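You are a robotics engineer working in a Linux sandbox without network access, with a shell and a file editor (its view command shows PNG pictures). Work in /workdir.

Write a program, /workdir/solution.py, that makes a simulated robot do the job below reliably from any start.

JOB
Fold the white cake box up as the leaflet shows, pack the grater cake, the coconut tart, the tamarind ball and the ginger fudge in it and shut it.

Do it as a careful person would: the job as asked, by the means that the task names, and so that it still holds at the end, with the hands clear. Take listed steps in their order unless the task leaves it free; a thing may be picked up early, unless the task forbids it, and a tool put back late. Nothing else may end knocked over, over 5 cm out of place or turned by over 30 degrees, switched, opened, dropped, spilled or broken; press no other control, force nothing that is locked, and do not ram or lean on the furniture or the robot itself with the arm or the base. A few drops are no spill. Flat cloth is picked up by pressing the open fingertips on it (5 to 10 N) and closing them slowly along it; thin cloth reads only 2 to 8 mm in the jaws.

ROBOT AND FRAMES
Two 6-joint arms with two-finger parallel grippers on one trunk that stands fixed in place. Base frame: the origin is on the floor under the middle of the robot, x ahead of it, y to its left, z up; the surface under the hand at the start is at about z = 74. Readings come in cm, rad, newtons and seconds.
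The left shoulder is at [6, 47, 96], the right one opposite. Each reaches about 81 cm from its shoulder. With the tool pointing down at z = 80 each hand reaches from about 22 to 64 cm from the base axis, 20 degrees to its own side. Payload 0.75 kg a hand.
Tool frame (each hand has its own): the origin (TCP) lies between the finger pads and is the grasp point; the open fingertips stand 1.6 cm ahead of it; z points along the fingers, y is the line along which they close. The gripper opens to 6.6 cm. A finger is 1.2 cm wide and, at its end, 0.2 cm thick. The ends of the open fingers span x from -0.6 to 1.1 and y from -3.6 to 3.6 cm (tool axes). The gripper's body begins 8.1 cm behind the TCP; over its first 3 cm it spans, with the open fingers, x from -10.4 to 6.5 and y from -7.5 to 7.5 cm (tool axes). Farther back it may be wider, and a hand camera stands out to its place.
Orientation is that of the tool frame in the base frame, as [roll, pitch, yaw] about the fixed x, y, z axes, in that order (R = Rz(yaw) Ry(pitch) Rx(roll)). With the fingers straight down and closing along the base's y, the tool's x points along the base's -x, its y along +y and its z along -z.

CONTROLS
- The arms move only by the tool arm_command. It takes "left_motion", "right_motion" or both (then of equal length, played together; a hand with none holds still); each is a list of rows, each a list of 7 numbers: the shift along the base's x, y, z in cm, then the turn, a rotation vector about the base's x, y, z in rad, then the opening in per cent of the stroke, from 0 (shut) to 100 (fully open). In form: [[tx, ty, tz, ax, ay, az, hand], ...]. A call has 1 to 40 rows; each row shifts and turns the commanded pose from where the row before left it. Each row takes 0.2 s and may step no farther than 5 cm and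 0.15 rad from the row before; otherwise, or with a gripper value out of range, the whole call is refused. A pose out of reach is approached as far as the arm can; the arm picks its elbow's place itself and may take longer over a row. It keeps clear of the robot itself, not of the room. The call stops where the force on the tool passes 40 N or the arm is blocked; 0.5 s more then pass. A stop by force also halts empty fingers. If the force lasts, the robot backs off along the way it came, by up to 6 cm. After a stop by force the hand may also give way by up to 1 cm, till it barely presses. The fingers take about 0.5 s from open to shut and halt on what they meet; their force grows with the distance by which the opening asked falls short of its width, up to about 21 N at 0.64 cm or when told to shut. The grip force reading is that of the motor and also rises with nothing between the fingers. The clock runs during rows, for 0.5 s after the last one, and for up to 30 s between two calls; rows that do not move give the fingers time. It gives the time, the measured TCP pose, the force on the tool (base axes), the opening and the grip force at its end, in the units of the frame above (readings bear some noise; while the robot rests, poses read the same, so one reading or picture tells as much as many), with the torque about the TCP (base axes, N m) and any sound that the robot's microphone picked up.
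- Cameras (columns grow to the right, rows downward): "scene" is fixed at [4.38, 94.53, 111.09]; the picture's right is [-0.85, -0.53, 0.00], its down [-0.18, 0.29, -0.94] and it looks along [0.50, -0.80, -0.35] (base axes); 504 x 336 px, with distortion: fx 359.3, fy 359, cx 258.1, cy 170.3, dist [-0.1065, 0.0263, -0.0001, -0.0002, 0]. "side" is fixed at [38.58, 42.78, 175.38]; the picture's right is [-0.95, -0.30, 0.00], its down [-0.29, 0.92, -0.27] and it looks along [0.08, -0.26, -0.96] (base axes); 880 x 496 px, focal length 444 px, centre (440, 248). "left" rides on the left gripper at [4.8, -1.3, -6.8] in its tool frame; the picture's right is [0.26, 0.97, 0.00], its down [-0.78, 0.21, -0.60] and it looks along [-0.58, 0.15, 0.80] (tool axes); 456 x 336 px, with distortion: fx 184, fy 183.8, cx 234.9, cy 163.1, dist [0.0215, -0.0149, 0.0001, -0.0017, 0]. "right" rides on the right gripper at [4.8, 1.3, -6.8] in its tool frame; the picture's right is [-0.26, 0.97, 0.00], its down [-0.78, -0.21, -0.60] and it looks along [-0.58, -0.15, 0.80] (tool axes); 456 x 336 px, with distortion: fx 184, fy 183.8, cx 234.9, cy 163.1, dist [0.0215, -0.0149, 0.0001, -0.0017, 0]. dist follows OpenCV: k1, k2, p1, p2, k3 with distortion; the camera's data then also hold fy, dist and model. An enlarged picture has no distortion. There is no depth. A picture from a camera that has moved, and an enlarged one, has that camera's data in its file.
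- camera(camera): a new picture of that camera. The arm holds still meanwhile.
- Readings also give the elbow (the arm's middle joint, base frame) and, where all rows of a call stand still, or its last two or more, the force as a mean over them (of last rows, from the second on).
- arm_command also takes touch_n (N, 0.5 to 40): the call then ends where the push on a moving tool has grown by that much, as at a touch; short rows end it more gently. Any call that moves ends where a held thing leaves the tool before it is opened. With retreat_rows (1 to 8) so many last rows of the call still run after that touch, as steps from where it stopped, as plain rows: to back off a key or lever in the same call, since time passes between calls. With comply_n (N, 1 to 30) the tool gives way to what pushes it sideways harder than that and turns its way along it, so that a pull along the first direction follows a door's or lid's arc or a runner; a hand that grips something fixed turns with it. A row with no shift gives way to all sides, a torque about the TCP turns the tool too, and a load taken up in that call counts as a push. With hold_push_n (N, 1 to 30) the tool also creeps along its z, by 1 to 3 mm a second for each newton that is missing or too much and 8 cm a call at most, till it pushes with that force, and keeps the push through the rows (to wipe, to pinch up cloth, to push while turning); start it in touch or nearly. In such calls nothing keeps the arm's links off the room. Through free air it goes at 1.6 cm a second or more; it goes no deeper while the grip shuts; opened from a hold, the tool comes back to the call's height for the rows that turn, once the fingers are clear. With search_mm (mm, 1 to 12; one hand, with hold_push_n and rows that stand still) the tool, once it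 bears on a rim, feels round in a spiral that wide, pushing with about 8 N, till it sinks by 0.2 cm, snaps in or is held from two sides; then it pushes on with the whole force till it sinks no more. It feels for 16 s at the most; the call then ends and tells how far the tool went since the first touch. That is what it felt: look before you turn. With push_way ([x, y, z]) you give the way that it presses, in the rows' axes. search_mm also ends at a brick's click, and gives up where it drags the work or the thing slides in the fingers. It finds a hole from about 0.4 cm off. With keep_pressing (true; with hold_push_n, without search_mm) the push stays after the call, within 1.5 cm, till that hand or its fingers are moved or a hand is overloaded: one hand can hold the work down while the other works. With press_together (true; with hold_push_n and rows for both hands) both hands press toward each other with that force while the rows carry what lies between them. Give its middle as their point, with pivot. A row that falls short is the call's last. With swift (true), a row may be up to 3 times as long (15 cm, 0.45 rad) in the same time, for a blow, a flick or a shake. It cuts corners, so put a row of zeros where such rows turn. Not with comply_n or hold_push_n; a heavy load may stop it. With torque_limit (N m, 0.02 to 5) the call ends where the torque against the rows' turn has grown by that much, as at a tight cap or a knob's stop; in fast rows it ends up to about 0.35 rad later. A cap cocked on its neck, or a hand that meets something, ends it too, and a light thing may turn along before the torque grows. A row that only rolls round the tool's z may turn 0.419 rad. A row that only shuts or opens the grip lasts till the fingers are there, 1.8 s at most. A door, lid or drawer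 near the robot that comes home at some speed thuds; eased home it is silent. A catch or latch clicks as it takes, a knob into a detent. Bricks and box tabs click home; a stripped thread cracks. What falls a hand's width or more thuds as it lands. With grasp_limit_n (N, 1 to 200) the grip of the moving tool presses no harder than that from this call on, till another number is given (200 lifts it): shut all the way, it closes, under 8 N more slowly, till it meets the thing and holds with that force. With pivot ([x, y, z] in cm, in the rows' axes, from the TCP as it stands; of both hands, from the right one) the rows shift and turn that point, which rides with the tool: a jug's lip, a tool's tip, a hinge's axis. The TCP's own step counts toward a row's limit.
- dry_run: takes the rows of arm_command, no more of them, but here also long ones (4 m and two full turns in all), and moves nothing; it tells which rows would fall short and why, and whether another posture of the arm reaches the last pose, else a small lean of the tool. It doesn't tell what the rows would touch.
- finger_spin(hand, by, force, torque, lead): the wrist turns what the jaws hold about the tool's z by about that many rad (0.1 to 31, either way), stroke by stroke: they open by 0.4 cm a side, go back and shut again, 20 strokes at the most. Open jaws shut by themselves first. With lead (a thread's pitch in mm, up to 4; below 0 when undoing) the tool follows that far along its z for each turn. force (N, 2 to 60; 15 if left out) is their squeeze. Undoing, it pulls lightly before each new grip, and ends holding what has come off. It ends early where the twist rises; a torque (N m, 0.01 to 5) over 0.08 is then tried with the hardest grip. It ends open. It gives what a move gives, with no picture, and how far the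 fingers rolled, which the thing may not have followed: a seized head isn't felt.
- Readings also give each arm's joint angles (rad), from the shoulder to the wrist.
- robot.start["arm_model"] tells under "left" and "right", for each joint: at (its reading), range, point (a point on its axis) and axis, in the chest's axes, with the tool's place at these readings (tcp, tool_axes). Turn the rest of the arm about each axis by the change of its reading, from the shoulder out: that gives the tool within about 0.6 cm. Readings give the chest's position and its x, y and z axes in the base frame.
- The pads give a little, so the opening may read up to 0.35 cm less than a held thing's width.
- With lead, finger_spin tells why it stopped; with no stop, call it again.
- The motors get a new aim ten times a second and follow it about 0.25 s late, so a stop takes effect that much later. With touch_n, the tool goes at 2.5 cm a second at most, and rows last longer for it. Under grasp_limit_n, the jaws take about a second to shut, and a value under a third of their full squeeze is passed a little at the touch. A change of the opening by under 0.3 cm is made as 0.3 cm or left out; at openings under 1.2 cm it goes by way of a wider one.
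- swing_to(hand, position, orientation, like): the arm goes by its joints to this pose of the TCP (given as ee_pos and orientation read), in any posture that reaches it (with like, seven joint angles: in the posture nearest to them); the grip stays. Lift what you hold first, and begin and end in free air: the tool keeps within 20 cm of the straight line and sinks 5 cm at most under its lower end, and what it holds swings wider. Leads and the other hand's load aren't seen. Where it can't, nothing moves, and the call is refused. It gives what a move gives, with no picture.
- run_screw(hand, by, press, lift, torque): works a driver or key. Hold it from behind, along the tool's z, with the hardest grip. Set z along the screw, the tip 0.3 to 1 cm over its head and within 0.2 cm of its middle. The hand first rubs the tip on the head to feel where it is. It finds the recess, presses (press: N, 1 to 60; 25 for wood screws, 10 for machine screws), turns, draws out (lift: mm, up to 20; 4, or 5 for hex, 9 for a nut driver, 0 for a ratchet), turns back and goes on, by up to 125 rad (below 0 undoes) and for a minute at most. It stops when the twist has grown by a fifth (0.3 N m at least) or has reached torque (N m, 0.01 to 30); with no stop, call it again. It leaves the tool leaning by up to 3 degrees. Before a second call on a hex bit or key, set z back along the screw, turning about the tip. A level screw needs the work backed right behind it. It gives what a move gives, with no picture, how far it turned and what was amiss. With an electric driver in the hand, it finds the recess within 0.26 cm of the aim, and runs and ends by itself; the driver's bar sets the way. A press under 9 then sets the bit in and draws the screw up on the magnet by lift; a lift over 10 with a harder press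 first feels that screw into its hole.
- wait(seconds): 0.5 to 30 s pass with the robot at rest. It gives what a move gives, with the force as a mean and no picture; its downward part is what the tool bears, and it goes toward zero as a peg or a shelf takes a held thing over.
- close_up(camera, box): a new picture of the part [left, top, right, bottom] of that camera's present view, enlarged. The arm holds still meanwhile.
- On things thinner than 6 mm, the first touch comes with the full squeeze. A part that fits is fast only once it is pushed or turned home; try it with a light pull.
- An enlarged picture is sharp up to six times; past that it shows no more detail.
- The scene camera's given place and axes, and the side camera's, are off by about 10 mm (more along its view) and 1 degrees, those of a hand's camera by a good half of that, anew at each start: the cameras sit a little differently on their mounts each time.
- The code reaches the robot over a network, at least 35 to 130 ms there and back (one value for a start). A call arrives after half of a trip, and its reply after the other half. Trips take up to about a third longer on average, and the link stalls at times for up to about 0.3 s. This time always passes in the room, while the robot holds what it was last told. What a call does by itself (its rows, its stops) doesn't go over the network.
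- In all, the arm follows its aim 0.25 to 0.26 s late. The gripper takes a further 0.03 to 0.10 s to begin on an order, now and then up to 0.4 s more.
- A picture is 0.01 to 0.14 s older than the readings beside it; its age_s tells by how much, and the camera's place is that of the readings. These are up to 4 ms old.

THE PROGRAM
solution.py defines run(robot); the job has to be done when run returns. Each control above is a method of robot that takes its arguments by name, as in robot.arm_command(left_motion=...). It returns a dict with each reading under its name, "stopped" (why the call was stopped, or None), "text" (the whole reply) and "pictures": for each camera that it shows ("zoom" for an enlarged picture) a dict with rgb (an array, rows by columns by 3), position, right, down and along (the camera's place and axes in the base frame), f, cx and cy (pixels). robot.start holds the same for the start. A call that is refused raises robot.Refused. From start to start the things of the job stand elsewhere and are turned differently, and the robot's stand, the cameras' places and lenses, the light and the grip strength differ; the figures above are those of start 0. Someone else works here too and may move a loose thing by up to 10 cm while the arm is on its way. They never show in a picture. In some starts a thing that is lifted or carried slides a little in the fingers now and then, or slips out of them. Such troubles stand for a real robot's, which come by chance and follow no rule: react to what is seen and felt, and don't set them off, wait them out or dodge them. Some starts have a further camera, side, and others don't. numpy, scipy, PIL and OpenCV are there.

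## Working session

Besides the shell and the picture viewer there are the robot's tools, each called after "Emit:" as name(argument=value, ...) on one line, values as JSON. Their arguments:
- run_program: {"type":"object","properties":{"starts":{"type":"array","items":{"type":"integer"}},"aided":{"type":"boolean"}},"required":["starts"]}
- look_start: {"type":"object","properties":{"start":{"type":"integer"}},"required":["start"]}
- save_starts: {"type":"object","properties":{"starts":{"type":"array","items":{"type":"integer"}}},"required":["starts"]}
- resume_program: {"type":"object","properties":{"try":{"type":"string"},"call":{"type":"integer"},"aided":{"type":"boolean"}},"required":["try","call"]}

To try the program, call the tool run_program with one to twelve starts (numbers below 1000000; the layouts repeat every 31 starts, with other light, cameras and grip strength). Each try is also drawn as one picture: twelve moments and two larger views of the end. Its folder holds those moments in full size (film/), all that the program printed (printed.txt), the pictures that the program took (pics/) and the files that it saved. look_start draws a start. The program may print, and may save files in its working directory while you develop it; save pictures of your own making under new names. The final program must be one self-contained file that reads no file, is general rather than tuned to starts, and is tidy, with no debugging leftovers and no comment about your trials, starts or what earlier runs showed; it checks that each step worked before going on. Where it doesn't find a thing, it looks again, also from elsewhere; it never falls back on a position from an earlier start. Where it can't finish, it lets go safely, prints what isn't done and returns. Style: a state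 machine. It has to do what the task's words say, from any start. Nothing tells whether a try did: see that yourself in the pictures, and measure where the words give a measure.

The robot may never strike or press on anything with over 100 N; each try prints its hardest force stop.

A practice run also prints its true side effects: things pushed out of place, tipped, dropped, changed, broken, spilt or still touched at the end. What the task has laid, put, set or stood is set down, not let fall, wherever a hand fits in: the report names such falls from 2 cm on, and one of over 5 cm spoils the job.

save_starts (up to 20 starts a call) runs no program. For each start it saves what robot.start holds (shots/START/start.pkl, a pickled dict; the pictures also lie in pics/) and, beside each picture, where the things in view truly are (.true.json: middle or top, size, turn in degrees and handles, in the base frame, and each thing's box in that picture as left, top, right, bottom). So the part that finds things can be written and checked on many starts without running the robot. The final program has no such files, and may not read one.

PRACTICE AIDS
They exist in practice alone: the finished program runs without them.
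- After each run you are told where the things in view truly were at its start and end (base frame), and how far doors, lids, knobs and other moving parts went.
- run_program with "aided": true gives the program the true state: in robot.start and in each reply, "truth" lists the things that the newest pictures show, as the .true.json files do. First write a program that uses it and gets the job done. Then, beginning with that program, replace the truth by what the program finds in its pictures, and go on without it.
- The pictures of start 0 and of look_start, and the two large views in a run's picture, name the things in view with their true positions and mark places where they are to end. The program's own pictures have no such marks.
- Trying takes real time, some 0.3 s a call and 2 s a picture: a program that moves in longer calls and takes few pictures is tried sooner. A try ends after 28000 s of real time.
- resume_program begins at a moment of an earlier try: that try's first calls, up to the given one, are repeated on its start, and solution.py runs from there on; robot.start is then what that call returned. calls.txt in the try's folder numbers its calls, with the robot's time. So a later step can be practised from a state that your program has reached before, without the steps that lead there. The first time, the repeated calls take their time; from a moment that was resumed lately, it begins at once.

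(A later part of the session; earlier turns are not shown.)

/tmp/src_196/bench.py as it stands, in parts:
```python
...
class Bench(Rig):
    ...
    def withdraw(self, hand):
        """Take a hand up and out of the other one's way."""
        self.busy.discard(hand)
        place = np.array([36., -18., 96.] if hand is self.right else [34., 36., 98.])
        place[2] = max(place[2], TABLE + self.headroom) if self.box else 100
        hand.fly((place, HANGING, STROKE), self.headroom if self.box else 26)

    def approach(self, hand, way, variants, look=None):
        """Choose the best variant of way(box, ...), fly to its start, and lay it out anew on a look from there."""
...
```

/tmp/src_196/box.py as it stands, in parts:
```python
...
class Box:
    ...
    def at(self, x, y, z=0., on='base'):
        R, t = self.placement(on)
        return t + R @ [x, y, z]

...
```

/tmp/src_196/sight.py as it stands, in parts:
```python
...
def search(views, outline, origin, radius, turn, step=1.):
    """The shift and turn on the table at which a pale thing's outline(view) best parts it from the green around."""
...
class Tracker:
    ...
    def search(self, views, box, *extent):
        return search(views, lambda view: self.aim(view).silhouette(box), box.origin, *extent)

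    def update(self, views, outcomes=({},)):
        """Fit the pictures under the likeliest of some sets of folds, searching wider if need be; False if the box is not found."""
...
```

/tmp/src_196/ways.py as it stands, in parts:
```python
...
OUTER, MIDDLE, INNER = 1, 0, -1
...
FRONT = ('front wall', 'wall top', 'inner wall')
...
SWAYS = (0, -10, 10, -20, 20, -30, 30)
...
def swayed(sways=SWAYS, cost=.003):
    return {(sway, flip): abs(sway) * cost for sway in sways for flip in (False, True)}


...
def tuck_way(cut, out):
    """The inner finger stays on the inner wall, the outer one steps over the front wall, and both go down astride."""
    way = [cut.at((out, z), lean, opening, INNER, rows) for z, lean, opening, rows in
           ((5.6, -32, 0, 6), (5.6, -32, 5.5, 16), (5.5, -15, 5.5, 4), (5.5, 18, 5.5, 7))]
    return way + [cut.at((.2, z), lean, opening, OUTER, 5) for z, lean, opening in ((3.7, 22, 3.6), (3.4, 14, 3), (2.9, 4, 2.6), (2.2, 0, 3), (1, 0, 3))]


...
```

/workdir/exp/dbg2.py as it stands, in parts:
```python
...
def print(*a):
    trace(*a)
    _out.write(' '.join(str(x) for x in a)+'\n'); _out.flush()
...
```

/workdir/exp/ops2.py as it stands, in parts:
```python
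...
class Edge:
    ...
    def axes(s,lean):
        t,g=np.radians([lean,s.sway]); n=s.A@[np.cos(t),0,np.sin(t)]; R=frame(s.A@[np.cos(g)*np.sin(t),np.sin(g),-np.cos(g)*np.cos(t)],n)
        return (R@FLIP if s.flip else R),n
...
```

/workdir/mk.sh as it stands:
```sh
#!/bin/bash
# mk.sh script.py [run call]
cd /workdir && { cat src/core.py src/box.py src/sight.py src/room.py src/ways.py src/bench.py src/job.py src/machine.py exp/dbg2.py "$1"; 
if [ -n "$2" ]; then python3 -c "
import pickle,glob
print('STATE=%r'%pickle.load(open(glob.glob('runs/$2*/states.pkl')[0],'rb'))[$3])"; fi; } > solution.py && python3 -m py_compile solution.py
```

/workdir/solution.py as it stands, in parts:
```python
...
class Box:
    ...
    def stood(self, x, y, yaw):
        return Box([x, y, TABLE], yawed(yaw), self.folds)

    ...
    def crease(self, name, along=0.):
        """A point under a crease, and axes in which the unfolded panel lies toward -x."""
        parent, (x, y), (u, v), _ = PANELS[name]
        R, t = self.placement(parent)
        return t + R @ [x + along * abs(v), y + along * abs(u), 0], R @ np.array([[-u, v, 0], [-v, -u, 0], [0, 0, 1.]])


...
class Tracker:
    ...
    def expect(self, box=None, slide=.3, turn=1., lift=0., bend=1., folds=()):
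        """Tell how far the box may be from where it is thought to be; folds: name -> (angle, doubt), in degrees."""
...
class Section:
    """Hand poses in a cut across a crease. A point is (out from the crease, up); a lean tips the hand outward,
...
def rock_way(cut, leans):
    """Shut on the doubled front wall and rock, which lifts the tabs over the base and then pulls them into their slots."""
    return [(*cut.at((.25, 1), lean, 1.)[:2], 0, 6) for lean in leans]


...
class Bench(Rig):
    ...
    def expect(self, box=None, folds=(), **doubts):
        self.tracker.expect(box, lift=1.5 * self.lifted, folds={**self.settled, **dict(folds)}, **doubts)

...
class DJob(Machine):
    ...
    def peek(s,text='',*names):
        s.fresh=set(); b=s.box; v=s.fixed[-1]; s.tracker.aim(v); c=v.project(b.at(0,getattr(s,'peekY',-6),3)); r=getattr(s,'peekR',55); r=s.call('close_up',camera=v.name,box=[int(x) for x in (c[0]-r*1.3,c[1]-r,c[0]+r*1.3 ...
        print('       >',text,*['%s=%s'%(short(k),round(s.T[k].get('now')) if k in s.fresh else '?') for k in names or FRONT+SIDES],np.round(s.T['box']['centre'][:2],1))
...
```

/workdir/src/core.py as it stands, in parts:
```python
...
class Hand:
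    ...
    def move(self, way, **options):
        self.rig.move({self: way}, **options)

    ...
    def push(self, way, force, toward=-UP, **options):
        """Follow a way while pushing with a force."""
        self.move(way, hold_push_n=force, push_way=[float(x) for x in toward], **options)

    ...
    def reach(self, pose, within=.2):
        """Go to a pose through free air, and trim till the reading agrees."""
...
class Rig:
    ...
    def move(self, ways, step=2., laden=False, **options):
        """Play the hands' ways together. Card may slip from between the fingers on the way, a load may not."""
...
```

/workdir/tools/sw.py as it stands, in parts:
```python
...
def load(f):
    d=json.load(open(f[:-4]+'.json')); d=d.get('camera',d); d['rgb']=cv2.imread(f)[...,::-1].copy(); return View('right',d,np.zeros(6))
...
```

```bash
cd /workdir && cat > exp/t1.py <<'E'
def script(j):
    left=j.left
    j.withdraw(j.right)
    poses, variant = j.approach(left, roll_way, swayed(SWAYS[:5]))
    left.reach(poses[1], .3)
    left.move(poses[2:5])
    j.each=FRONT; j.verbose='l'
    left.push(poses[5:], 4)
    for f in (4,7,10):
        left.push([(left.p+j.box.axes@[0,1.2,0],None,None,6)], f)
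E
./mk.sh exp/t1.py 197_start93 330; for r in 197_start96 197_start97 195_start52; do sed -n '/roll_front/,/seat_front/p' runs/$r/trace.txt | grep -A14 "10rP" | cut -c1-90; done
```

```text
339 10rP l w0.18 (0.1 -4.7 6.7) F -7 -1 7
340 32r l w0.00 (0.6 -4.2 5.9) F 11 -7 0
342 0.82 0.7s (40.8 23.1 -9) d[0.2 0.4 0.1] -0 fwall=79/81 top=66/70 inner=30/20
343 33r l w5.51 (0.0 -11.4 3.7) (0.0 -6.2 5.4) F -8 8 4
344 5r l w3.66 (-0.2 -8.8 3.5) (-0.2 -5.4 4.9) F 3 -3 6
345 10r STOP l w2.55 (0.1 -8.9 3.4) (0.0 -6.3 3.6) F -4 3 0
346 10r l w2.96 (-0.1 -9.0 1.3) (-0.1 -6.1 1.2) F 2 -3 8
347 2r l w2.92 (-0.0 -8.9 0.9) (-0.0 -6.0 0.9) F -11 4 6
348 12r l w0.85 (0.2 -8.6 0.9) (0.2 -7.7 1.1) F -7 6 4
349 12rP l w1.44 (0.4 -9.3 0.9) (0.4 -7.9 0.6) F 9 -5 8
! 349 heard: click, click
350 7r l w3.51 (-0.1 -10.1 7.5) (-0.1 -6.6 6.6) F -1 0 -6
352 0.80 0.4s (40.6 23.6 -10) d[0.1 0.3 0. ] -1 fwall=89/90 top=78/80 inner=101/99
352 seat_front t597
330 10rP l w0.20 (0.0 -4.5 6.8) F -8 -1 6
331 32r l w0.00 (0.6 -4.1 6.0) F 10 -6 0
334 0.87 1.3s (40.2 22.6 -12) d[-0.7  0.1  0. ] 0 fwall=84/84 top=63/50 inner=25/37
335 33r l w5.52 (0.1 -11.4 3.7) (0.2 -6.1 5.5) F -8 8 5
336 5r l w3.65 (-0.1 -8.9 3.6) (-0.1 -5.5 4.9) F 4 -4 6
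337 10r l w2.55 (-0.1 -8.9 3.3) (-0.1 -6.3 3.4) F 3 -3 1
338 10r l w2.93 (-0.1 -9.0 0.9) (-0.1 -6.1 0.9) F 2 -2 7
339 2r l w2.93 (-0.2 -8.6 0.8) (-0.2 -5.6 0.9) F 0 -1 -3
340 12r l w0.84 (0.2 -8.9 0.9) (0.2 -8.1 1.1) F -9 6 4
341 12rP l w1.45 (0.4 -9.5 1.0) (0.4 -8.1 0.7) F 7 -6 10
! 341 heard: click, click
342 7r l w3.48 (0.0 -10.1 7.9) (-0.0 -6.7 7.0) F -2 0 -6
345 0.95 0.2s (39.8 22.6 -11) d[-0.7  0.   0. ] -0 fwall=90/90 top=76/80 inner=97/99
345 seat_front t521
303 10rP l w0.18 (0.0 -4.5 6.9) F -8 1 9
304 32r l w0.00 (0.6 -4.2 6.0) F 10 -7 1
306 0.81 0.9s (39.8 23.2 -11) d[0.  0.2 0.1] 0 fwall=83/84 top=65/55 inner=20/31
307 33r l w5.55 (0.1 -11.6 3.7) (0.1 -6.3 5.4) F -8 9 4
308 5r l w3.63 (-0.2 -8.9 3.5) (-0.2 -5.6 4.8) F 3 -3 5
309 10r l w2.63 (0.1 -8.9 3.4) (0.1 -6.2 3.6) F 8 -5 2
310 10r l w3.03 (-0.2 -9.0 0.8) (-0.2 -6.0 0.8) F 2 -2 6
311 2r l w3.03 (-0.0 -8.7 0.7) (-0.1 -5.7 0.7) F -9 6 2
312 12r l w0.81 (-0.1 -8.8 0.9) (-0.0 -8.0 1.0) F -10 8 3
313 12rP l w1.44 (0.5 -9.6 0.9) (0.5 -8.2 0.6) F 8 -7 9
! 313 heard: click, click
314 7r l w3.44 (0.3 -10.1 7.7) (0.3 -6.7 6.8) F -2 0 -6
316 0.83 0.1s (40.0 23.4 -12) d[0.  0.2 0.1] 0 fwall=90/90 top=77/80 inner=102/99
316 seat_front t515
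```

Emit:
resume_program(try="197_start93", call=330, aided=true)

```text
start 93: the program ran to its end; ended at 527 s after 16 calls; force stops 0; side effects: sweet box inner is still touched; picture: runs/199_start93/film.png
truly, at the start (base frame, cm): white cake box middle [41.0, 19.7, 74.1], turned 17.0 degrees; grater cake middle [44.9, -8.3, 75.5], turned -69.0 degrees; white cake box inside top [41.0, 19.9, 74.3], turned 17.0 degrees; coconut tart middle [47.3, -15.9, 75.4], turned -73.0 degrees; tamarind ball middle [53.0, -5.8, 75.7], turned -73.0 degrees; ginger fudge middle [55.3, -13.4, 75.4], turned 7.0 degrees; white cake box left side middle [30.9, 16.7, 74.1], turned to 0.0 degrees (shut 90.0, open 0.0); white cake box back wall middle [37.9, 30.4, 74.1], turned to -0.0 degrees (shut 90.0, open 0.0); white cake box front wall middle [44.2, 9.1, 74.1], turned to -0.0 degrees (shut 90.0, open 0.0); white cake box left back ear middle [27.7, 27.3, 74.1], turned to 0.0 degrees (shut 90.0, open 0.0); white cake box left front ear middle [34.1, 5.9, 74.1], turned to -0.0 degrees (shut 90.0, open 0.0); white cake box right side middle [51.2, 22.8, 74.1], turned to 0.0 degrees (shut 90.0, open 0.0); white cake box wall top middle [45.0, 6.4, 74.1], turned to -0.0 degrees (shut 90.0, open 0.0); white cake box inner wall middle [45.8, 3.8, 74.1], turned to 0.0 degrees (shut 90.0, open 0.0); white cake box right back ear middle [48.0, 33.4, 74.1], turned to 0.0 degrees (shut 90.0, open 0.0); white cake box right front ear middle [54.4, 12.0, 74.1], turned to -0.0 degrees (shut 90.0, open 0.0)
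truly, at the end (base frame, cm): white cake box middle [40.9, 24.9, 74.1], turned -11.0 degrees; grater cake middle [44.9, -8.3, 75.5], turned -69.0 degrees; white cake box inside top [40.9, 25.1, 74.3], turned -11.0 degrees; coconut tart middle [47.3, -15.9, 75.4], turned -73.0 degrees; tamarind ball middle [53.0, -5.8, 75.7], turned -73.0 degrees; ginger fudge middle [55.3, -13.4, 75.4], turned 7.0 degrees; white cake box inner wall middle [39.8, 19.1, 80.4], turned to 41.4 degrees (shut 90.0, open 0.0); white cake box wall top middle [39.3, 16.6, 79.4], turned to 30.0 degrees (shut 90.0, open 0.0); white cake box front wall middle [39.3, 16.4, 76.6], turned to 90.9 degrees (shut 90.0, open 0.0); white cake box right front ear middle [44.8, 15.8, 76.9], turned to 93.5 degrees (shut 90.0, open 0.0); white cake box left front ear middle [34.1, 18.1, 76.7], turned to 97.3 degrees (shut 90.0, open 0.0); white cake box right side middle [49.2, 23.3, 76.6], turned to 83.0 degrees (shut 90.0, open 0.0); white cake box left side middle [32.8, 26.5, 76.6], turned to 87.7 degrees (shut 90.0, open 0.0); white cake box right back ear middle [48.1, 32.1, 76.9], turned to 86.5 degrees (shut 90.0, open 0.0); white cake box left back ear middle [37.1, 34.3, 76.7], turned to 85.1 degrees (shut 90.0, open 0.0); white cake box back wall middle [43.0, 35.8, 74.6], turned to 10.0 degrees (shut 90.0, open 0.0)
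truly, parts that move: white cake box left side turns from 90 (shut) to 0 (open) degrees: 0 at the start, 0 to 88.2 on the way, 87.7 at the end; white cake box back wall turns from 90 (shut) to 0 (open) degrees: -0 at the start, -0 to 10.1 on the way, 10 at the end; white cake box front wall turns from 90 (shut) to 0 (open) degrees: -0 at the start, -0 to 90.9 on the way, 90.9 at the end; white cake box left back ear turns from 90 (shut) to 0 (open) degrees: 0 at the start, 0 to 85.3 on the way, 85.1 at the end; white cake box left front ear turns from 90 (shut) to 0 (open) degrees: -0 at the start, -0 to 97.3 on the way, 97.3 at the end; white cake box right side turns from 90 (shut) to 0 (open) degrees: 0 at the start, 0 to 83 on the way, 83 at the end; white cake box wall top turns from 90 (shut) to 0 (open) degrees: -0 at the start, -0 to 30 on the way, 30 at the end; white cake box inner wall turns from 90 (shut) to 0 (open) degrees: 0 at the start, 0 to 43.7 on the way, 41.4 at the end
```

```bash
cd /workdir && cat runs/$(ls runs | tail -1)/out.txt | tail -9
```

```text
      339 10rP l w0.20 (0.1 -4.6 6.9) F -9 -1 7
       >  fwall=91 top=21 inner=44 [40.1 22.2]
      341 6rP l w0.20 (0.3 -3.6 6.9) F -6 -1 6
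       >  fwall=91 top=21 inner=44 [40.5 23.2]
      343 6rP l w0.20 (0.5 -2.6 6.8) F 2 -5 9
       >  fwall=91 top=24 inner=43 [40.8 24.1]
      345 6rP l w0.26 (0.5 -1.5 6.5) F -6 -6 14
       >  fwall=91 top=30 inner=41 [40.9 24.9]
END 346
```

```bash
cd /workdir && cat > exp/t1.py <<'E'
def script(j):
    left=j.left; j.verbose='l'
    j.peek('',*FRONT)
    j.tracker.expect(j.box.stood(40.3,22.8,-11)); cut=Section(*j.box.crease('front wall'),0,0)
    left.opening=0
    j.each=FRONT
    left.push(rock_way(cut,(0,-14)),6)
    left.push(rock_way(cut,(-22,)),6)
    left.push(rock_way(cut,(-30,)),6)
    left.move(rock_way(cut,(0,)))
E
./mk.sh exp/t1.py 197_start93 330; sed -i 's/^STATE=/CALL=1;STATE=/' solution.py; grep -n "^35[01]\|^34[89]" runs/197_start93/calls.txt | cut -c1-150
```

```text
348:348 545.8 s arm_command
349:349 546.8 s arm_command
350:350 549.8 s arm_command
351:351 553.3 s arm_command
```

Emit:
resume_program(try="197_start93", call=350, aided=true)

```text
start 93: the program ran to its end; ended at 559 s after 9 calls; force stops 0; side effects: sweet box front is still touched; sweet box inner is still touched; picture: runs/200_start93/film.png
truly, at the start (base frame, cm): white cake box middle [41.0, 19.7, 74.1], turned 17.0 degrees; grater cake middle [44.9, -8.3, 75.5], turned -69.0 degrees; white cake box inside top [41.0, 19.9, 74.3], turned 17.0 degrees; coconut tart middle [47.3, -15.9, 75.4], turned -73.0 degrees; tamarind ball middle [53.0, -5.8, 75.7], turned -73.0 degrees; ginger fudge middle [55.3, -13.4, 75.4], turned 7.0 degrees; white cake box left side middle [30.9, 16.7, 74.1], turned to 0.0 degrees (shut 90.0, open 0.0); white cake box back wall middle [37.9, 30.4, 74.1], turned to -0.0 degrees (shut 90.0, open 0.0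); white cake box front wall middle [44.2, 9.1, 74.1], turned to -0.0 degrees (shut 90.0, open 0.0); white cake box left back ear middle [27.7, 27.3, 74.1], turned to 0.0 degrees (shut 90.0, open 0.0); white cake box left front ear middle [34.1, 5.9, 74.1], turned to -0.0 degrees (shut 90.0, open 0.0); white cake box right side middle [51.2, 22.8, 74.1], turned to 0.0 degrees (shut 90.0, open 0.0); white cake box wall top middle [45.0, 6.4, 74.1], turned to -0.0 degrees (shut 90.0, open 0.0); white cake box inner wall middle [45.8, 3.8, 74.1], turned to 0.0 degrees (shut 90.0, open 0.0); white cake box right back ear middle [48.0, 33.4, 74.1], turned to 0.0 degrees (shut 90.0, open 0.0); white cake box right front ear middle [54.4, 12.0, 74.1], turned to -0.0 degrees (shut 90.0, open 0.0)
truly, at the end (base frame, cm): white cake box middle [40.3, 24.2, 74.3], turned -10.0 degrees; grater cake middle [44.9, -8.3, 75.5], turned -69.0 degrees; white cake box inside top [40.3, 24.4, 74.5], turned -10.0 degrees; coconut tart middle [47.3, -15.9, 75.4], turned -73.0 degrees; tamarind ball middle [53.0, -5.8, 75.7], turned -73.0 degrees; ginger fudge middle [55.3, -13.4, 75.4], turned 7.0 degrees; white cake box front wall middle [38.9, 15.7, 76.6], turned to 90.5 degrees (shut 90.0, open 0.0); white cake box inner wall middle [39.0, 16.3, 77.0], turned to 120.1 degrees (shut 90.0, open 0.0); white cake box wall top middle [38.9, 16.0, 79.2], turned to 59.3 degrees (shut 90.0, open 0.0); white cake box right front ear middle [44.2, 15.1, 76.7], turned to 90.0 degrees (shut 90.0, open 0.0); white cake box left front ear middle [33.7, 16.9, 76.7], turned to 90.0 degrees (shut 90.0, open 0.0); white cake box right side middle [48.4, 22.8, 76.8], turned to 87.9 degrees (shut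 90.0, open 0.0); white cake box left side middle [32.2, 25.6, 76.8], turned to 88.5 degrees (shut 90.0, open 0.0); white cake box right back ear middle [47.1, 31.7, 77.0], turned to 86.4 degrees (shut 90.0, open 0.0); white cake box left back ear middle [36.3, 33.5, 77.0], turned to 85.1 degrees (shut 90.0, open 0.0); white cake box back wall middle [42.2, 35.2, 74.9], turned to 8.1 degrees (shut 90.0, open 0.0)
truly, parts that move: white cake box left side turns from 90 (shut) to 0 (open) degrees: 0 at the start, 0 to 88.5 on the way, 88.5 at the end; white cake box back wall turns from 90 (shut) to 0 (open) degrees: -0 at the start, -0 to 9.7 on the way, 8.1 at the end; white cake box front wall turns from 90 (shut) to 0 (open) degrees: -0 at the start, -0 to 90.7 on the way, 90.5 at the end; white cake box left back ear turns from 90 (shut) to 0 (open) degrees: 0 at the start, 0 to 85.3 on the way, 85.1 at the end; white cake box left front ear turns from 90 (shut) to 0 (open) degrees: -0 at the start, -0 to 90.1 on the way, 90 at the end; white cake box right side turns from 90 (shut) to 0 (open) degrees: 0 at the start, 0 to 87.9 on the way, 87.9 at the end; white cake box wall top turns from 90 (shut) to 0 (open) degrees: -0 at the start, -0 to 59.4 on the way, 59.3 at the end; white cake box inner wall turns from 90 (shut) to 0 (open) degrees: 0 at the start, 0 to 126.7 on the way, 120.1 at the end
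```

```bash
cd /workdir && cat runs/$(ls runs | tail -1)/out.txt | tail -12
```

```text
       >  fwall=91 top=54 inner=124 [40.3 23.1]
      332 12rP l w1.39 (-0.2 -9.3 0.6) (-0.2 -7.9 0.3) F 7 -8 13
       >  fwall=91 top=59 inner=120 [40.2 23.3]
      334 6rP l w1.98 (0.0 -9.7 1.1) (0.0 -7.9 0.3) F 9 -9 9
       >  fwall=91 top=59 inner=120 [40.3 23.5]
      336 6rP l w2.44 (-0.1 -9.6 1.6) (-0.1 -7.5 0.4) F 6 -8 16
       >  fwall=91 top=59 inner=120 [40.4 23.9]
      338 6r l w0.84 (-0.0 -7.8 0.4) (-0.1 -7.0 0.4) F -10 7 11
       >  fwall=90 top=59 inner=120 [40.3 24.2]
END 339
```

```bash
cd /workdir && cat > exp/t1.py <<'E'
def script(j):
    left=j.left; j.verbose='l'
    j.tracker.expect(j.box.stood(40.3,22.8,-11)); cut=Section(*j.box.crease('front wall'),0,0)
    left.opening=0
    left.push(rock_way(cut,(0,-14)),6)
    j.each=FRONT
    for k in range(2):
        left.move([(*cut.at((.25,z),0,1.)[:2],w,n) for z,w,n in ((1,1.6,3),(2,1.6,4),(2,0,4))])
        left.push([(*cut.at((.25,2),lean,1.)[:2],0,6) for lean in (0,-20)],10)
        if j.clicks: break
E
./mk.sh exp/t1.py 197_start93 330
```

```text
(no output)
```

Emit:
resume_program(try="197_start93", call=350, aided=true)

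```text
start 93: the program ran to its end; ended at 568 s after 11 calls; force stops 0; side effects: sweet box is still touched; sweet box front is still touched; sweet box inner is still touched; picture: runs/201_start93/film.png
truly, at the start (base frame, cm): white cake box middle [41.0, 19.7, 74.1], turned 17.0 degrees; grater cake middle [44.9, -8.3, 75.5], turned -69.0 degrees; white cake box inside top [41.0, 19.9, 74.3], turned 17.0 degrees; coconut tart middle [47.3, -15.9, 75.4], turned -73.0 degrees; tamarind ball middle [53.0, -5.8, 75.7], turned -73.0 degrees; ginger fudge middle [55.3, -13.4, 75.4], turned 7.0 degrees; white cake box left side middle [30.9, 16.7, 74.1], turned to 0.0 degrees (shut 90.0, open 0.0); white cake box back wall middle [37.9, 30.4, 74.1], turned to -0.0 degrees (shut 90.0, open 0.0); white cake box front wall middle [44.2, 9.1, 74.1], turned to -0.0 degrees (shut 90.0, open 0.0); white cake box left back ear middle [27.7, 27.3, 74.1], turned to 0.0 degrees (shut 90.0, open 0.0); white cake box left front ear middle [34.1, 5.9, 74.1], turned to -0.0 degrees (shut 90.0, open 0.0); white cake box right side middle [51.2, 22.8, 74.1], turned to 0.0 degrees (shut 90.0, open 0.0); white cake box wall top middle [45.0, 6.4, 74.1], turned to -0.0 degrees (shut 90.0, open 0.0); white cake box inner wall middle [45.8, 3.8, 74.1], turned to 0.0 degrees (shut 90.0, open 0.0); white cake box right back ear middle [48.0, 33.4, 74.1], turned to 0.0 degrees (shut 90.0, open 0.0); white cake box right front ear middle [54.4, 12.0, 74.1], turned to -0.0 degrees (shut 90.0, open 0.0)
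truly, at the end (base frame, cm): white cake box middle [40.7, 22.8, 74.2], turned -9.0 degrees; grater cake middle [44.9, -8.3, 75.5], turned -69.0 degrees; white cake box inside top [40.7, 22.9, 74.3], turned -9.0 degrees; coconut tart middle [47.3, -15.9, 75.4], turned -73.0 degrees; tamarind ball middle [53.0, -5.8, 75.7], turned -73.0 degrees; ginger fudge middle [55.3, -13.4, 75.4], turned 7.0 degrees; white cake box front wall middle [39.3, 14.2, 76.6], turned to 90.6 degrees (shut 90.0, open 0.0); white cake box inner wall middle [39.4, 14.8, 77.0], turned to 120.0 degrees (shut 90.0, open 0.0); white cake box wall top middle [39.4, 14.6, 79.2], turned to 59.4 degrees (shut 90.0, open 0.0); white cake box left front ear middle [34.1, 15.4, 76.7], turned to 90.0 degrees (shut 90.0, open 0.0); white cake box right side middle [48.8, 21.5, 76.6], turned to 88.0 degrees (shut 90.0, open 0.0); white cake box left side middle [32.6, 24.1, 76.6], turned to 88.6 degrees (shut 90.0, open 0.0); white cake box right back ear middle [47.4, 30.3, 76.7], turned to 86.4 degrees (shut 90.0, open 0.0); white cake box left back ear middle [36.6, 32.1, 76.7], turned to 85.0 degrees (shut 90.0, open 0.0); white cake box back wall middle [42.4, 33.7, 74.5], turned to 7.8 degrees (shut 90.0, open 0.0); cooling tray middle [50.1, -10.8, 74.6], turned -73.0 degrees
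truly, parts that move: white cake box left side turns from 90 (shut) to 0 (open) degrees: 0 at the start, 0 to 88.6 on the way, 88.6 at the end; white cake box back wall turns from 90 (shut) to 0 (open) degrees: -0 at the start, -0 to 8.4 on the way, 7.8 at the end; white cake box front wall turns from 90 (shut) to 0 (open) degrees: -0 at the start, -0 to 90.6 on the way, 90.6 at the end; white cake box left back ear turns from 90 (shut) to 0 (open) degrees: 0 at the start, 0 to 85.1 on the way, 85 at the end; white cake box left front ear turns from 90 (shut) to 0 (open) degrees: -0 at the start, -0 to 90 on the way, 90 at the end; white cake box right side turns from 90 (shut) to 0 (open) degrees: 0 at the start, 0 to 88 on the way, 88 at the end; white cake box wall top turns from 90 (shut) to 0 (open) degrees: -0 at the start, -0 to 59.4 on the way, 59.4 at the end; white cake box inner wall turns from 90 (shut) to 0 (open) degrees: 0 at the start, 0 to 123.9 on the way, 120 at the end
```

```bash
cd /workdir && cat runs/$(ls runs | tail -1)/out.txt | tail -12
```

```text
      331 12rP l w1.39 (-0.2 -9.3 0.6) (-0.2 -7.9 0.3) F 8 -8 11
      332 11r l w0.84 (-0.3 -8.4 0.6) (-0.3 -7.5 0.6) F 4 -2 -6
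       >  fwall=90 top=59 inner=121 [40.  23.7]
      334 12rP l w1.87 (0.3 -10.0 1.0) (0.3 -8.2 0.4) F 4 -7 12
       >  fwall=91 top=59 inner=120 [40.6 23. ]
      336 11r STOP l w1.61 (0.3 -9.2 0.4) (0.2 -7.6 0.3) F 1 -1 1
       >  fwall=90 top=58 inner=120 [40.5 23.4]
      338 8r l w0.84 (0.5 -9.0 2.0) (0.5 -8.2 1.9) F 2 -1 -5
       >  fwall=90 top=58 inner=121 [40.5 23. ]
      340 12rP l w1.96 (0.7 -10.3 1.1) (0.7 -8.5 0.4) F 1 -4 12
       >  fwall=91 top=59 inner=120 [40.7 22.8]
END 341
```

```bash
cd /workdir && grep -n "roll_front" runs/197_start97/out.txt; cat > exp/t1.py <<'E'
def script(j):
    left=j.left; j.verbose='l'
    j.tracker.expect(j.box.stood(40.2,22.6,-12)); cut=Section(*j.box.crease('front wall'),0,0)
    left.opening=3
    j.peek('',*FRONT)
    j.each=FRONT; j.split=3
    left.move(rock_way(cut,(0,11)))
    left.push(rock_way(cut,(0,-14)),6)
E
./mk.sh exp/t1.py 197_start97 $(grep -m1 "roll_front" runs/197_start97/out.txt | cut -d' ' -f1)
```

```text
76:321 roll_front t475
```

Emit:
resume_program(try="197_start97", call=339, aided=true)

```text
start 97: the program ran to its end; ended at 524 s after 17 calls; force stops 0; side effects: sweet box front is still touched; sweet box inner is still touched; picture: runs/202_start97/film.png
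truly, at the start (base frame, cm): white cake box middle [47.5, 29.6, 74.1], turned -20.0 degrees; grater cake middle [51.9, -15.6, 75.5], turned -52.0 degrees; white cake box inside top [47.5, 29.8, 74.3], turned -20.0 degrees; coconut tart middle [56.4, -22.2, 75.4], turned -56.0 degrees; tamarind ball middle [58.9, -10.9, 75.7], turned -56.0 degrees; ginger fudge middle [63.4, -17.5, 75.4], turned 24.0 degrees; new valve middle [45.0, -72.0, 75.0], turned -90.0 degrees; white cake box front wall middle [43.6, 19.1, 74.1], turned to -0.0 degrees (shut 90.0, open 0.0); white cake box left side middle [37.5, 33.3, 74.1], turned to 0.0 degrees (shut 90.0, open 0.0); cracked valve middle [37.0, -63.0, 75.0], turned -90.0 degrees; white cake box wall top middle [42.7, 16.5, 74.1], turned to -0.0 degrees (shut 90.0, open 0.0); pump piston middle [60.0, -80.0, 81.9], turned -90.0 degrees; white cake box left front ear middle [33.7, 22.7, 74.1], turned to -0.0 degrees (shut 90.0, open 0.0); white cake box inner wall middle [41.7, 14.0, 74.1], turned to 0.0 degrees (shut 90.0, open 0.0); white cake box right side middle [57.5, 25.9, 74.1], turned to 0.0 degrees (shut 90.0, open 0.0); white cake box right front ear middle [53.6, 15.4, 74.1], turned to -0.0 degrees (shut 90.0, open 0.0)
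truly, at the end (base frame, cm): white cake box middle [40.7, 22.7, 74.1], turned -11.0 degrees; grater cake middle [51.9, -15.6, 75.5], turned -52.0 degrees; white cake box inside top [40.7, 22.9, 74.3], turned -11.0 degrees; coconut tart middle [56.4, -22.2, 75.4], turned -56.0 degrees; tamarind ball middle [58.9, -10.9, 75.7], turned -56.0 degrees; ginger fudge middle [63.4, -17.5, 75.4], turned 24.0 degrees; white cake box front wall middle [39.0, 14.3, 76.6], turned to 90.5 degrees (shut 90.0, open 0.0); white cake box inner wall middle [39.1, 14.9, 76.7], turned to 100.1 degrees (shut 90.0, open 0.0); white cake box wall top middle [39.0, 14.7, 79.1], turned to 80.4 degrees (shut 90.0, open 0.0); white cake box right front ear middle [44.2, 13.6, 76.6], turned to 90.0 degrees (shut 90.0, open 0.0); white cake box left front ear middle [33.9, 15.6, 76.6], turned to 90.0 degrees (shut 90.0, open 0.0); white cake box right side middle [48.7, 21.1, 76.6], turned to 89.9 degrees (shut 90.0, open 0.0); white cake box left side middle [32.7, 24.4, 76.6], turned to 89.9 degrees (shut 90.0, open 0.0); white cake box right back ear middle [47.6, 30.0, 76.6], turned to 86.2 degrees (shut 90.0, open 0.0); white cake box left back ear middle [37.0, 32.2, 76.6], turned to 85.4 degrees (shut 90.0, open 0.0); white cake box back wall middle [42.9, 33.6, 74.5], turned to 8.2 degrees (shut 90.0, open 0.0)
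truly, parts that move: white cake box front wall turns from 90 (shut) to 0 (open) degrees: -0 at the start, -4 to 90.6 on the way, 90.5 at the end; white cake box left side turns from 90 (shut) to 0 (open) degrees: 0 at the start, 0 to 150.4 on the way, 89.9 at the end; white cake box wall top turns from 90 (shut) to 0 (open) degrees: -0 at the start, -3 to 97.3 on the way, 80.4 at the end; white cake box left front ear turns from 90 (shut) to 0 (open) degrees: -0 at the start, -36.4 to 158.5 on the way, 90 at the end; white cake box inner wall turns from 90 (shut) to 0 (open) degrees: 0 at the start, -1.2 to 109.3 on the way, 100.1 at the end; white cake box right side turns from 90 (shut) to 0 (open) degrees: 0 at the start, 0 to 148.3 on the way, 89.9 at the end; white cake box right front ear turns from 90 (shut) to 0 (open) degrees: -0 at the start, -27.8 to 158.9 on the way, 90 at the end; white cake box back wall turns from 90 (shut) to 0 (open) degrees: -0 at the start, -2.7 to 49.1 on the way, 8.2 at the end
```

```bash
cd /workdir && cat runs/$(ls runs | tail -1)/out.txt | tail -20
```

```text
       >  fwall=89 top=97 inner=58 [40.4 23. ]
      323 3r l w1.76 (-0.1 -8.1 0.8) (-0.1 -6.4 0.8) F -6 4 11
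       >  fwall=89 top=77 inner=92 [40.4 23.4]
      325 3r l w0.84 (-0.0 -8.1 0.7) (-0.1 -7.3 0.7) F -9 9 7
       >  fwall=90 top=71 inner=109 [40.4 23.4]
      327 3r l w0.84 (0.0 -8.2 0.7) (0.0 -7.4 0.8) F -9 7 7
       >  fwall=90 top=71 inner=109 [40.4 23.3]
      329 3r l w0.84 (0.0 -8.3 0.7) (0.0 -7.5 0.9) F -8 7 5
       >  fwall=90 top=71 inner=109 [40.4 23.1]
      331 3rP l w0.84 (0.2 -8.4 0.7) (0.2 -7.6 0.8) F 6 -3 9
       >  fwall=90 top=72 inner=108 [40.5 23.1]
      333 3rP l w0.84 (0.3 -8.6 0.7) (0.3 -7.8 0.7) F 6 -1 9
       >  fwall=90 top=74 inner=106 [40.7 22.8]
      335 3rP l w0.92 (0.3 -8.8 0.7) (0.3 -7.9 0.6) F 7 -2 12
       >  fwall=90 top=80 inner=101 [40.7 22.7]
  ! 336 heard: click, click
      337 3rP l w1.43 (0.3 -9.2 0.8) (0.3 -7.8 0.4) F 8 -4 11
       >  fwall=90 top=80 inner=100 [40.7 22.7]
END 338
```

```bash
cd /workdir && cat > exp/t1.py <<'E'
def script(j):
    left=j.left; j.verbose='l'
    j.tracker.expect(j.box.stood(40.3,22.8,-11)); cut=Section(*j.box.crease('front wall'),0,0)
    left.opening=5.5
    j.peek('',*FRONT)
    j.each=FRONT
    poses=[cut.at((.2, z), lean, opening, OUTER, 5) for z, lean, opening in ((3.7, 22, 3.6), (4.3, 35, 2.3), (3.6, 20, 1.9), (2.9, 4, 2), (2.2, 0, 3), (1, 0, 3))]
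    for p in poses: left.move([p])
    left.reach(poses[-1], .4)
    left.move(rock_way(cut,(0,11)))
    left.push(rock_way(cut,(0,-14)),6)
E
./mk.sh exp/t1.py 197_start93 330
```

```text
(no output)
```

Emit:
resume_program(try="197_start93", call=345, aided=true)

```text
start 93: the program ran to its end; ended at 558 s after 19 calls; force stops 0; side effects: sweet box is still touched; sweet box front is still touched; sweet box inner is still touched; picture: runs/203_start93/film.png
truly, at the start (base frame, cm): white cake box middle [41.0, 19.7, 74.1], turned 17.0 degrees; grater cake middle [44.9, -8.3, 75.5], turned -69.0 degrees; white cake box inside top [41.0, 19.9, 74.3], turned 17.0 degrees; coconut tart middle [47.3, -15.9, 75.4], turned -73.0 degrees; tamarind ball middle [53.0, -5.8, 75.7], turned -73.0 degrees; ginger fudge middle [55.3, -13.4, 75.4], turned 7.0 degrees; white cake box left side middle [30.9, 16.7, 74.1], turned to 0.0 degrees (shut 90.0, open 0.0); white cake box back wall middle [37.9, 30.4, 74.1], turned to -0.0 degrees (shut 90.0, open 0.0); white cake box front wall middle [44.2, 9.1, 74.1], turned to -0.0 degrees (shut 90.0, open 0.0); white cake box left back ear middle [27.7, 27.3, 74.1], turned to 0.0 degrees (shut 90.0, open 0.0); white cake box left front ear middle [34.1, 5.9, 74.1], turned to -0.0 degrees (shut 90.0, open 0.0); white cake box right side middle [51.2, 22.8, 74.1], turned to 0.0 degrees (shut 90.0, open 0.0); white cake box wall top middle [45.0, 6.4, 74.1], turned to -0.0 degrees (shut 90.0, open 0.0); white cake box inner wall middle [45.8, 3.8, 74.1], turned to 0.0 degrees (shut 90.0, open 0.0); white cake box right back ear middle [48.0, 33.4, 74.1], turned to 0.0 degrees (shut 90.0, open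 0.0); white cake box right front ear middle [54.4, 12.0, 74.1], turned to -0.0 degrees (shut 90.0, open 0.0)
truly, at the end (base frame, cm): white cake box middle [41.0, 22.8, 74.1], turned -10.0 degrees; grater cake middle [44.9, -8.3, 75.5], turned -69.0 degrees; white cake box inside top [41.0, 23.0, 74.3], turned -10.0 degrees; coconut tart middle [47.3, -15.9, 75.4], turned -73.0 degrees; tamarind ball middle [53.0, -5.8, 75.7], turned -73.0 degrees; ginger fudge middle [55.3, -13.4, 75.4], turned 7.0 degrees; white cake box front wall middle [39.4, 14.3, 76.6], turned to 90.6 degrees (shut 90.0, open 0.0); white cake box inner wall middle [39.5, 14.9, 77.0], turned to 119.9 degrees (shut 90.0, open 0.0); white cake box wall top middle [39.5, 14.7, 79.2], turned to 59.3 degrees (shut 90.0, open 0.0); white cake box left front ear middle [34.3, 15.6, 76.7], turned to 90.0 degrees (shut 90.0, open 0.0); white cake box right front ear middle [44.7, 13.7, 76.7], turned to 90.0 degrees (shut 90.0, open 0.0); white cake box left side middle [32.9, 24.3, 76.6], turned to 88.5 degrees (shut 90.0, open 0.0); white cake box right side middle [49.1, 21.4, 76.6], turned to 87.9 degrees (shut 90.0, open 0.0); white cake box right back ear middle [47.9, 30.2, 76.7], turned to 86.4 degrees (shut 90.0, open 0.0); white cake box left back ear middle [37.1, 32.2, 76.7], turned to 85.1 degrees (shut 90.0, open 0.0); white cake box back wall middle [42.9, 33.8, 74.5], turned to 8.0 degrees (shut 90.0, open 0.0)
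truly, parts that move: white cake box left side turns from 90 (shut) to 0 (open) degrees: 0 at the start, 0 to 88.5 on the way, 88.5 at the end; white cake box back wall turns from 90 (shut) to 0 (open) degrees: -0 at the start, -0 to 9.6 on the way, 8 at the end; white cake box front wall turns from 90 (shut) to 0 (open) degrees: -0 at the start, -0 to 90.6 on the way, 90.6 at the end; white cake box left back ear turns from 90 (shut) to 0 (open) degrees: 0 at the start, 0 to 85.3 on the way, 85.1 at the end; white cake box left front ear turns from 90 (shut) to 0 (open) degrees: -0 at the start, -0 to 90.1 on the way, 90 at the end; white cake box right side turns from 90 (shut) to 0 (open) degrees: 0 at the start, 0 to 87.9 on the way, 87.9 at the end; white cake box wall top turns from 90 (shut) to 0 (open) degrees: -0 at the start, -0 to 59.3 on the way, 59.3 at the end; white cake box inner wall turns from 90 (shut) to 0 (open) degrees: 0 at the start, 0 to 125.5 on the way, 119.9 at the end
```

```bash
cd /workdir && cat runs/$(ls runs | tail -1)/out.txt | tail -22
```

```text
       >  fwall=90 top=22 inner=78 [40.4 23.2]
      332 5r l w3.56 (-0.6 -8.7 2.0) (-0.5 -5.4 3.4) F 4 -4 6
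       >  fwall=89 top=22 inner=108 [40.3 23.4]
      334 5r l w2.68 (-0.2 -8.8 3.5) (-0.2 -6.6 5.1) F -10 12 2
       >  fwall=89 top=28 inner=116 [40.7 23.4]
      336 5r l w2.05 (-0.1 -9.0 3.6) (-0.1 -7.0 4.2) F 8 -8 -4
       >  fwall=90 top=34 inner=123 [40.6 22.9]
      338 5r l w2.07 (0.1 -8.9 3.0) (0.1 -6.8 3.2) F 12 -9 -4
       >  fwall=90 top=28 inner=124 [40.7 23.1]
      340 5r l w2.86 (0.1 -9.0 2.8) (0.1 -6.2 2.8) F 10 -8 1
       >  fwall=89 top=24 inner=119 [40.7 23.1]
      342 5r l w2.90 (0.0 -8.7 1.0) (0.0 -5.8 1.0) F 4 -4 8
       >  fwall=90 top=25 inner=125 [40.7 23.3]
      344 2r l w2.88 (-0.0 -8.6 0.8) (-0.0 -5.8 0.8) F -10 7 4
       >  fwall=90 top=24 inner=126 [40.7 23.4]
      346 12r l w0.84 (-0.1 -8.7 0.7) (-0.1 -7.9 0.8) F -10 8 2
       >  fwall=91 top=58 inner=122 [40.6 23.1]
      348 12rP l w1.45 (0.4 -9.7 0.7) (0.4 -8.3 0.3) F 7 -6 10
       >  fwall=91 top=59 inner=120 [41.  22.8]
END 349
```

```bash
cd /workdir && cat > exp/t1.py <<'E'
def script(j):
    left=j.left; j.verbose='l'
    j.tracker.expect(j.box.stood(40.3,22.8,-11)); cut=Section(*j.box.crease('front wall'),0,0)
    left.opening=0
    j.each=FRONT
    poses=tuck_way(cut,-3.4)[4:]
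    left.move([(None,None,3,4)])
    left.reach(poses[-2],.3)
    left.move(poses[-3::-1])
    left.reach(poses[0],.3)
    left.move(poses[1:3])
    left.move(poses[3:])
    left.reach(poses[-1], .4)
    left.move(rock_way(cut,(0,11)))
    left.push(rock_way(cut,(0,-14)),6)
E
./mk.sh exp/t1.py 197_start93 330
```

```text
(no output)
```

Emit:
resume_program(try="197_start93", call=351, aided=true)

```text
start 93: the program ran to its end; ended at 577 s after 22 calls; force stops 0; side effects: sweet box is still touched; sweet box roll is still touched; sweet box inner is still touched; picture: runs/204_start93/film.png
truly, at the start (base frame, cm): white cake box middle [41.0, 19.7, 74.1], turned 17.0 degrees; grater cake middle [44.9, -8.3, 75.5], turned -69.0 degrees; white cake box inside top [41.0, 19.9, 74.3], turned 17.0 degrees; coconut tart middle [47.3, -15.9, 75.4], turned -73.0 degrees; tamarind ball middle [53.0, -5.8, 75.7], turned -73.0 degrees; ginger fudge middle [55.3, -13.4, 75.4], turned 7.0 degrees; white cake box left side middle [30.9, 16.7, 74.1], turned to 0.0 degrees (shut 90.0, open 0.0); white cake box back wall middle [37.9, 30.4, 74.1], turned to -0.0 degrees (shut 90.0, open 0.0); white cake box front wall middle [44.2, 9.1, 74.1], turned to -0.0 degrees (shut 90.0, open 0.0); white cake box left back ear middle [27.7, 27.3, 74.1], turned to 0.0 degrees (shut 90.0, open 0.0); white cake box left front ear middle [34.1, 5.9, 74.1], turned to -0.0 degrees (shut 90.0, open 0.0); white cake box right side middle [51.2, 22.8, 74.1], turned to 0.0 degrees (shut 90.0, open 0.0); white cake box wall top middle [45.0, 6.4, 74.1], turned to -0.0 degrees (shut 90.0, open 0.0); white cake box inner wall middle [45.8, 3.8, 74.1], turned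 to 0.0 degrees (shut 90.0, open 0.0); white cake box right back ear middle [48.0, 33.4, 74.1], turned to 0.0 degrees (shut 90.0, open 0.0); white cake box right front ear middle [54.4, 12.0, 74.1], turned to -0.0 degrees (shut 90.0, open 0.0)
truly, at the end (base frame, cm): white cake box middle [40.6, 22.9, 74.1], turned -11.0 degrees; grater cake middle [44.9, -8.3, 75.5], turned -69.0 degrees; white cake box inside top [40.6, 23.0, 74.3], turned -11.0 degrees; coconut tart middle [47.3, -15.9, 75.4], turned -73.0 degrees; tamarind ball middle [53.0, -5.8, 75.7], turned -73.0 degrees; ginger fudge middle [55.3, -13.4, 75.4], turned 7.0 degrees; white cake box front wall middle [38.9, 13.9, 76.6], turned to 78.9 degrees (shut 90.0, open 0.0); white cake box inner wall middle [39.2, 15.7, 78.8], turned to 106.5 degrees (shut 90.0, open 0.0); white cake box wall top middle [38.8, 13.5, 79.3], turned to 15.7 degrees (shut 90.0, open 0.0); white cake box right front ear middle [44.2, 13.6, 76.6], turned to 88.8 degrees (shut 90.0, open 0.0); white cake box left front ear middle [33.8, 15.6, 76.6], turned to 88.8 degrees (shut 90.0, open 0.0); white cake box right side middle [48.6, 21.3, 76.6], turned to 89.2 degrees (shut 90.0, open 0.0); white cake box left side middle [32.6, 24.4, 76.6], turned to 89.2 degrees (shut 90.0, open 0.0); white cake box right back ear middle [47.5, 30.2, 76.6], turned to 86.1 degrees (shut 90.0, open 0.0); white cake box left back ear middle [36.9, 32.3, 76.6], turned to 84.7 degrees (shut 90.0, open 0.0); white cake box back wall middle [42.7, 33.8, 74.3], turned to 4.7 degrees (shut 90.0, open 0.0)
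truly, parts that move: white cake box left side turns from 90 (shut) to 0 (open) degrees: 0 at the start, 0 to 92.1 on the way, 89.2 at the end; white cake box back wall turns from 90 (shut) to 0 (open) degrees: -0 at the start, -0 to 8.5 on the way, 4.7 at the end; white cake box front wall turns from 90 (shut) to 0 (open) degrees: -0 at the start, -0 to 90.6 on the way, 78.9 at the end; white cake box left back ear turns from 90 (shut) to 0 (open) degrees: 0 at the start, 0 to 85.1 on the way, 84.7 at the end; white cake box left front ear turns from 90 (shut) to 0 (open) degrees: -0 at the start, -0 to 99.6 on the way, 88.8 at the end; white cake box right side turns from 90 (shut) to 0 (open) degrees: 0 at the start, 0 to 92 on the way, 89.2 at the end; white cake box wall top turns from 90 (shut) to 0 (open) degrees: -0 at the start, -0 to 59.2 on the way, 15.7 at the end; white cake box inner wall turns from 90 (shut) to 0 (open) degrees: 0 at the start, 0 to 123.9 on the way, 106.5 at the end
```

```bash
cd /workdir && cat runs/$(ls runs | tail -1)/out.txt | paste - - | cut -c1-130 | tail -22
```

```text
      331 4r l w2.88 (0.4 -10.6 1.1) (0.4 -7.8 0.3) F 6 -8 10	       >  fwall=91 top=59 inner=120 [40.7 23.3]
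      333 3r l w3.04 (-0.7 -7.7 0.3) (-0.7 -4.7 0.3) F -10 6 4	       >  fwall=88 top=39 inner=109 [39.9 24.5]
      335 2r l w2.93 (-0.1 -8.8 1.9) (-0.1 -5.9 1.9) F -2 1 -7	       >  fwall=88 top=39 inner=110 [40.3 23.3]
      337 2r l w2.93 (-0.0 -8.7 2.2) (-0.0 -5.8 2.2) F 12 -6 -5	       >  fwall=88 top=39 inner=110 [40.4 23.4]
      339 15r l w4.09 (0.1 -9.2 3.7) (0.1 -5.4 5.2) F -11 10 2	       >  fwall=66 top=20 inner=101 [40.7 23.4]
      341 2r l w4.09 (-0.0 -9.1 3.6) (-0.0 -5.3 5.2) F -10 10 2	       >  fwall=66 top=20 inner=101 [40.5 23.5]
      343 10r l w3.85 (0.1 -9.3 3.1) (0.1 -5.5 3.4) F 10 -7 -2	       >  fwall=72 top=7 inner=114 [40.4 23.1]
      345 10r l w3.89 (-0.1 -9.6 1.3) (-0.1 -5.7 1.3) F 4 -4 10	       >  fwall=77 top=7 inner=114 [40.3 23.3]
      347 2r l w3.89 (-0.0 -9.6 1.3) (-0.0 -5.7 1.3) F -9 3 13	       >  fwall=77 top=7 inner=113 [40.4 23.3]
      349 12r l w3.87 (0.5 -10.1 1.0) (0.4 -6.3 1.8) F -9 9 16	       >  fwall=76 top=8 inner=113 [40.5 22.8]
      351 12rP l w3.92 (0.3 -10.7 1.3) (0.3 -6.9 0.3) F 7 -6 10	       >  fwall=79 top=16 inner=106 [40.6 22.9]
END 352	
```

```bash
cd /workdir && cat > tools/fr.py <<'E'
import pickle,glob,sys,re
for d in sorted(glob.glob('/workdir/runs/%s_start*'%sys.argv[1])):
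    L=pickle.load(open(d+'/looks.pkl','rb')); out=open(d+'/out.txt').read()
    n=int(re.search(r'^(\d+) roll_front',out,re.M).group(1)) if 'roll_front' in out else None
    if not n: continue
    o=[];S={}
    for l in L:
        if 'T' in l and l['n']<=n+5:
            S.update({k:round(l['T'][k]['now']) for k in ('left side','right side','left front ear','right front ear') if k in l['T']})
        if n-1<=l['n']<=n+16 and 'T' in l:
            o.append('/'.join(str(round(l['T'][k]['now'])) if k in l['T'] else '?' for k in ('front wall','wall top','inner wall')))
    print(d.split('/')[-1],*o,[S.get(k) for k in ('left side','right side','left front ear','right front ear')],len(re.findall('raise_side',out)))
E
python3 tools/fr.py "19[57]"; sed -n '/raise_side/,/lift_front/p' runs/197_start93/out.txt | grep -i "side" | cut -c1-150 | head -20
```

```text
195_start41 46/5/5 84/65/23 [88, 88, 87, 87] 2
195_start52 46/4/13 84/55/31 [88, 87, 87, 87] 2
195_start63 46/5/6 83/67/20 [88, 87, 86, 87] 4
195_start64 47/5/6 79/76/19 [89, 86, 86, 87] 2
195_start69 46/5/5 84/63/20 [88, 87, 88, 88] 2
195_start70 46/1/6 79/66/24 [89, 87, 88, 86] 2
195_start71 47/6/7 80/69/21 [87, 84, 86, 87] 2
195_start74 46/3/7 83/62/23 [90, 86, 87, 86] 3
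195_start75 47/5/8 71/72/25 [90, 88, 87, 87] 2
195_start77 46/4/8 80/64/24 [88, 89, 86, 88] 2
195_start78 46/4/6 76/71/23 [88, 86, 88, 87] 2
195_start79 46/4/6 80/67/24 [87, 86, 87, 87] 2
197_start104 46/1/9 72/70/28 [88, 88, 87, 87] 2
197_start107 46/4/7 74/73/23 [89, 85, 87, 88] 2
197_start111 46/1/8 83/70/24 [89, 89, 88, 89] 2
197_start112 46/4/6 83/69/22 [88, 85, 86, 86] 2
197_start113 47/6/11 84/58/27 [88, 88, 87, 92] 2
197_start115 46/6/8 84/64/23 [88, 87, 86, 92] 2
197_start116 47/5/6 82/66/22 [88, 87, 87, 87] 2
197_start93 46/1/16 87/24/63 [88, 83, 87, 86] 2
197_start96 47/7/7 81/70/20 [90, 85, 92, 86] 2
197_start97 46/4/14 84/50/37 [89, 87, 87, 87] 2
197_start98 46/4/6 82/65/22 [90, 86, 88, 87] 2
197_start99 46/1/10 73/67/30 [90, 86, 87, 88] 2
104 raise_side right side t148
   131 0.93 2.6s (42.4 21.7 11) d[-0.4 -0.3 -0. ] -1 fwall=5/0 inner=31/39 lid=11/? Rside=88/88 Rfear=-13/-13 Rbear=-13/-13
131 raise_side left side t195
   136 0.95 0.3s (42.9 23.0 10) d[-0.4 -0.4 -0. ] -0 fwall=4/5 inner=22/25 lid=16/? Rside=78/77
   158 0.94 2.8s (43.9 21.8 7) d[-0.5 -0.4 -0.1] -0 inner=32/38 lid=12/? Lside=89/88 Lfear=-12/-13 Lbear=-16/-13
   252 0.89 1.7s (39.4 20.8 -11) d[-0.4 -0.3 -0.1] -1 top=11/1 inner=2/15 Rside=82/83 Rfear=87/86
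```

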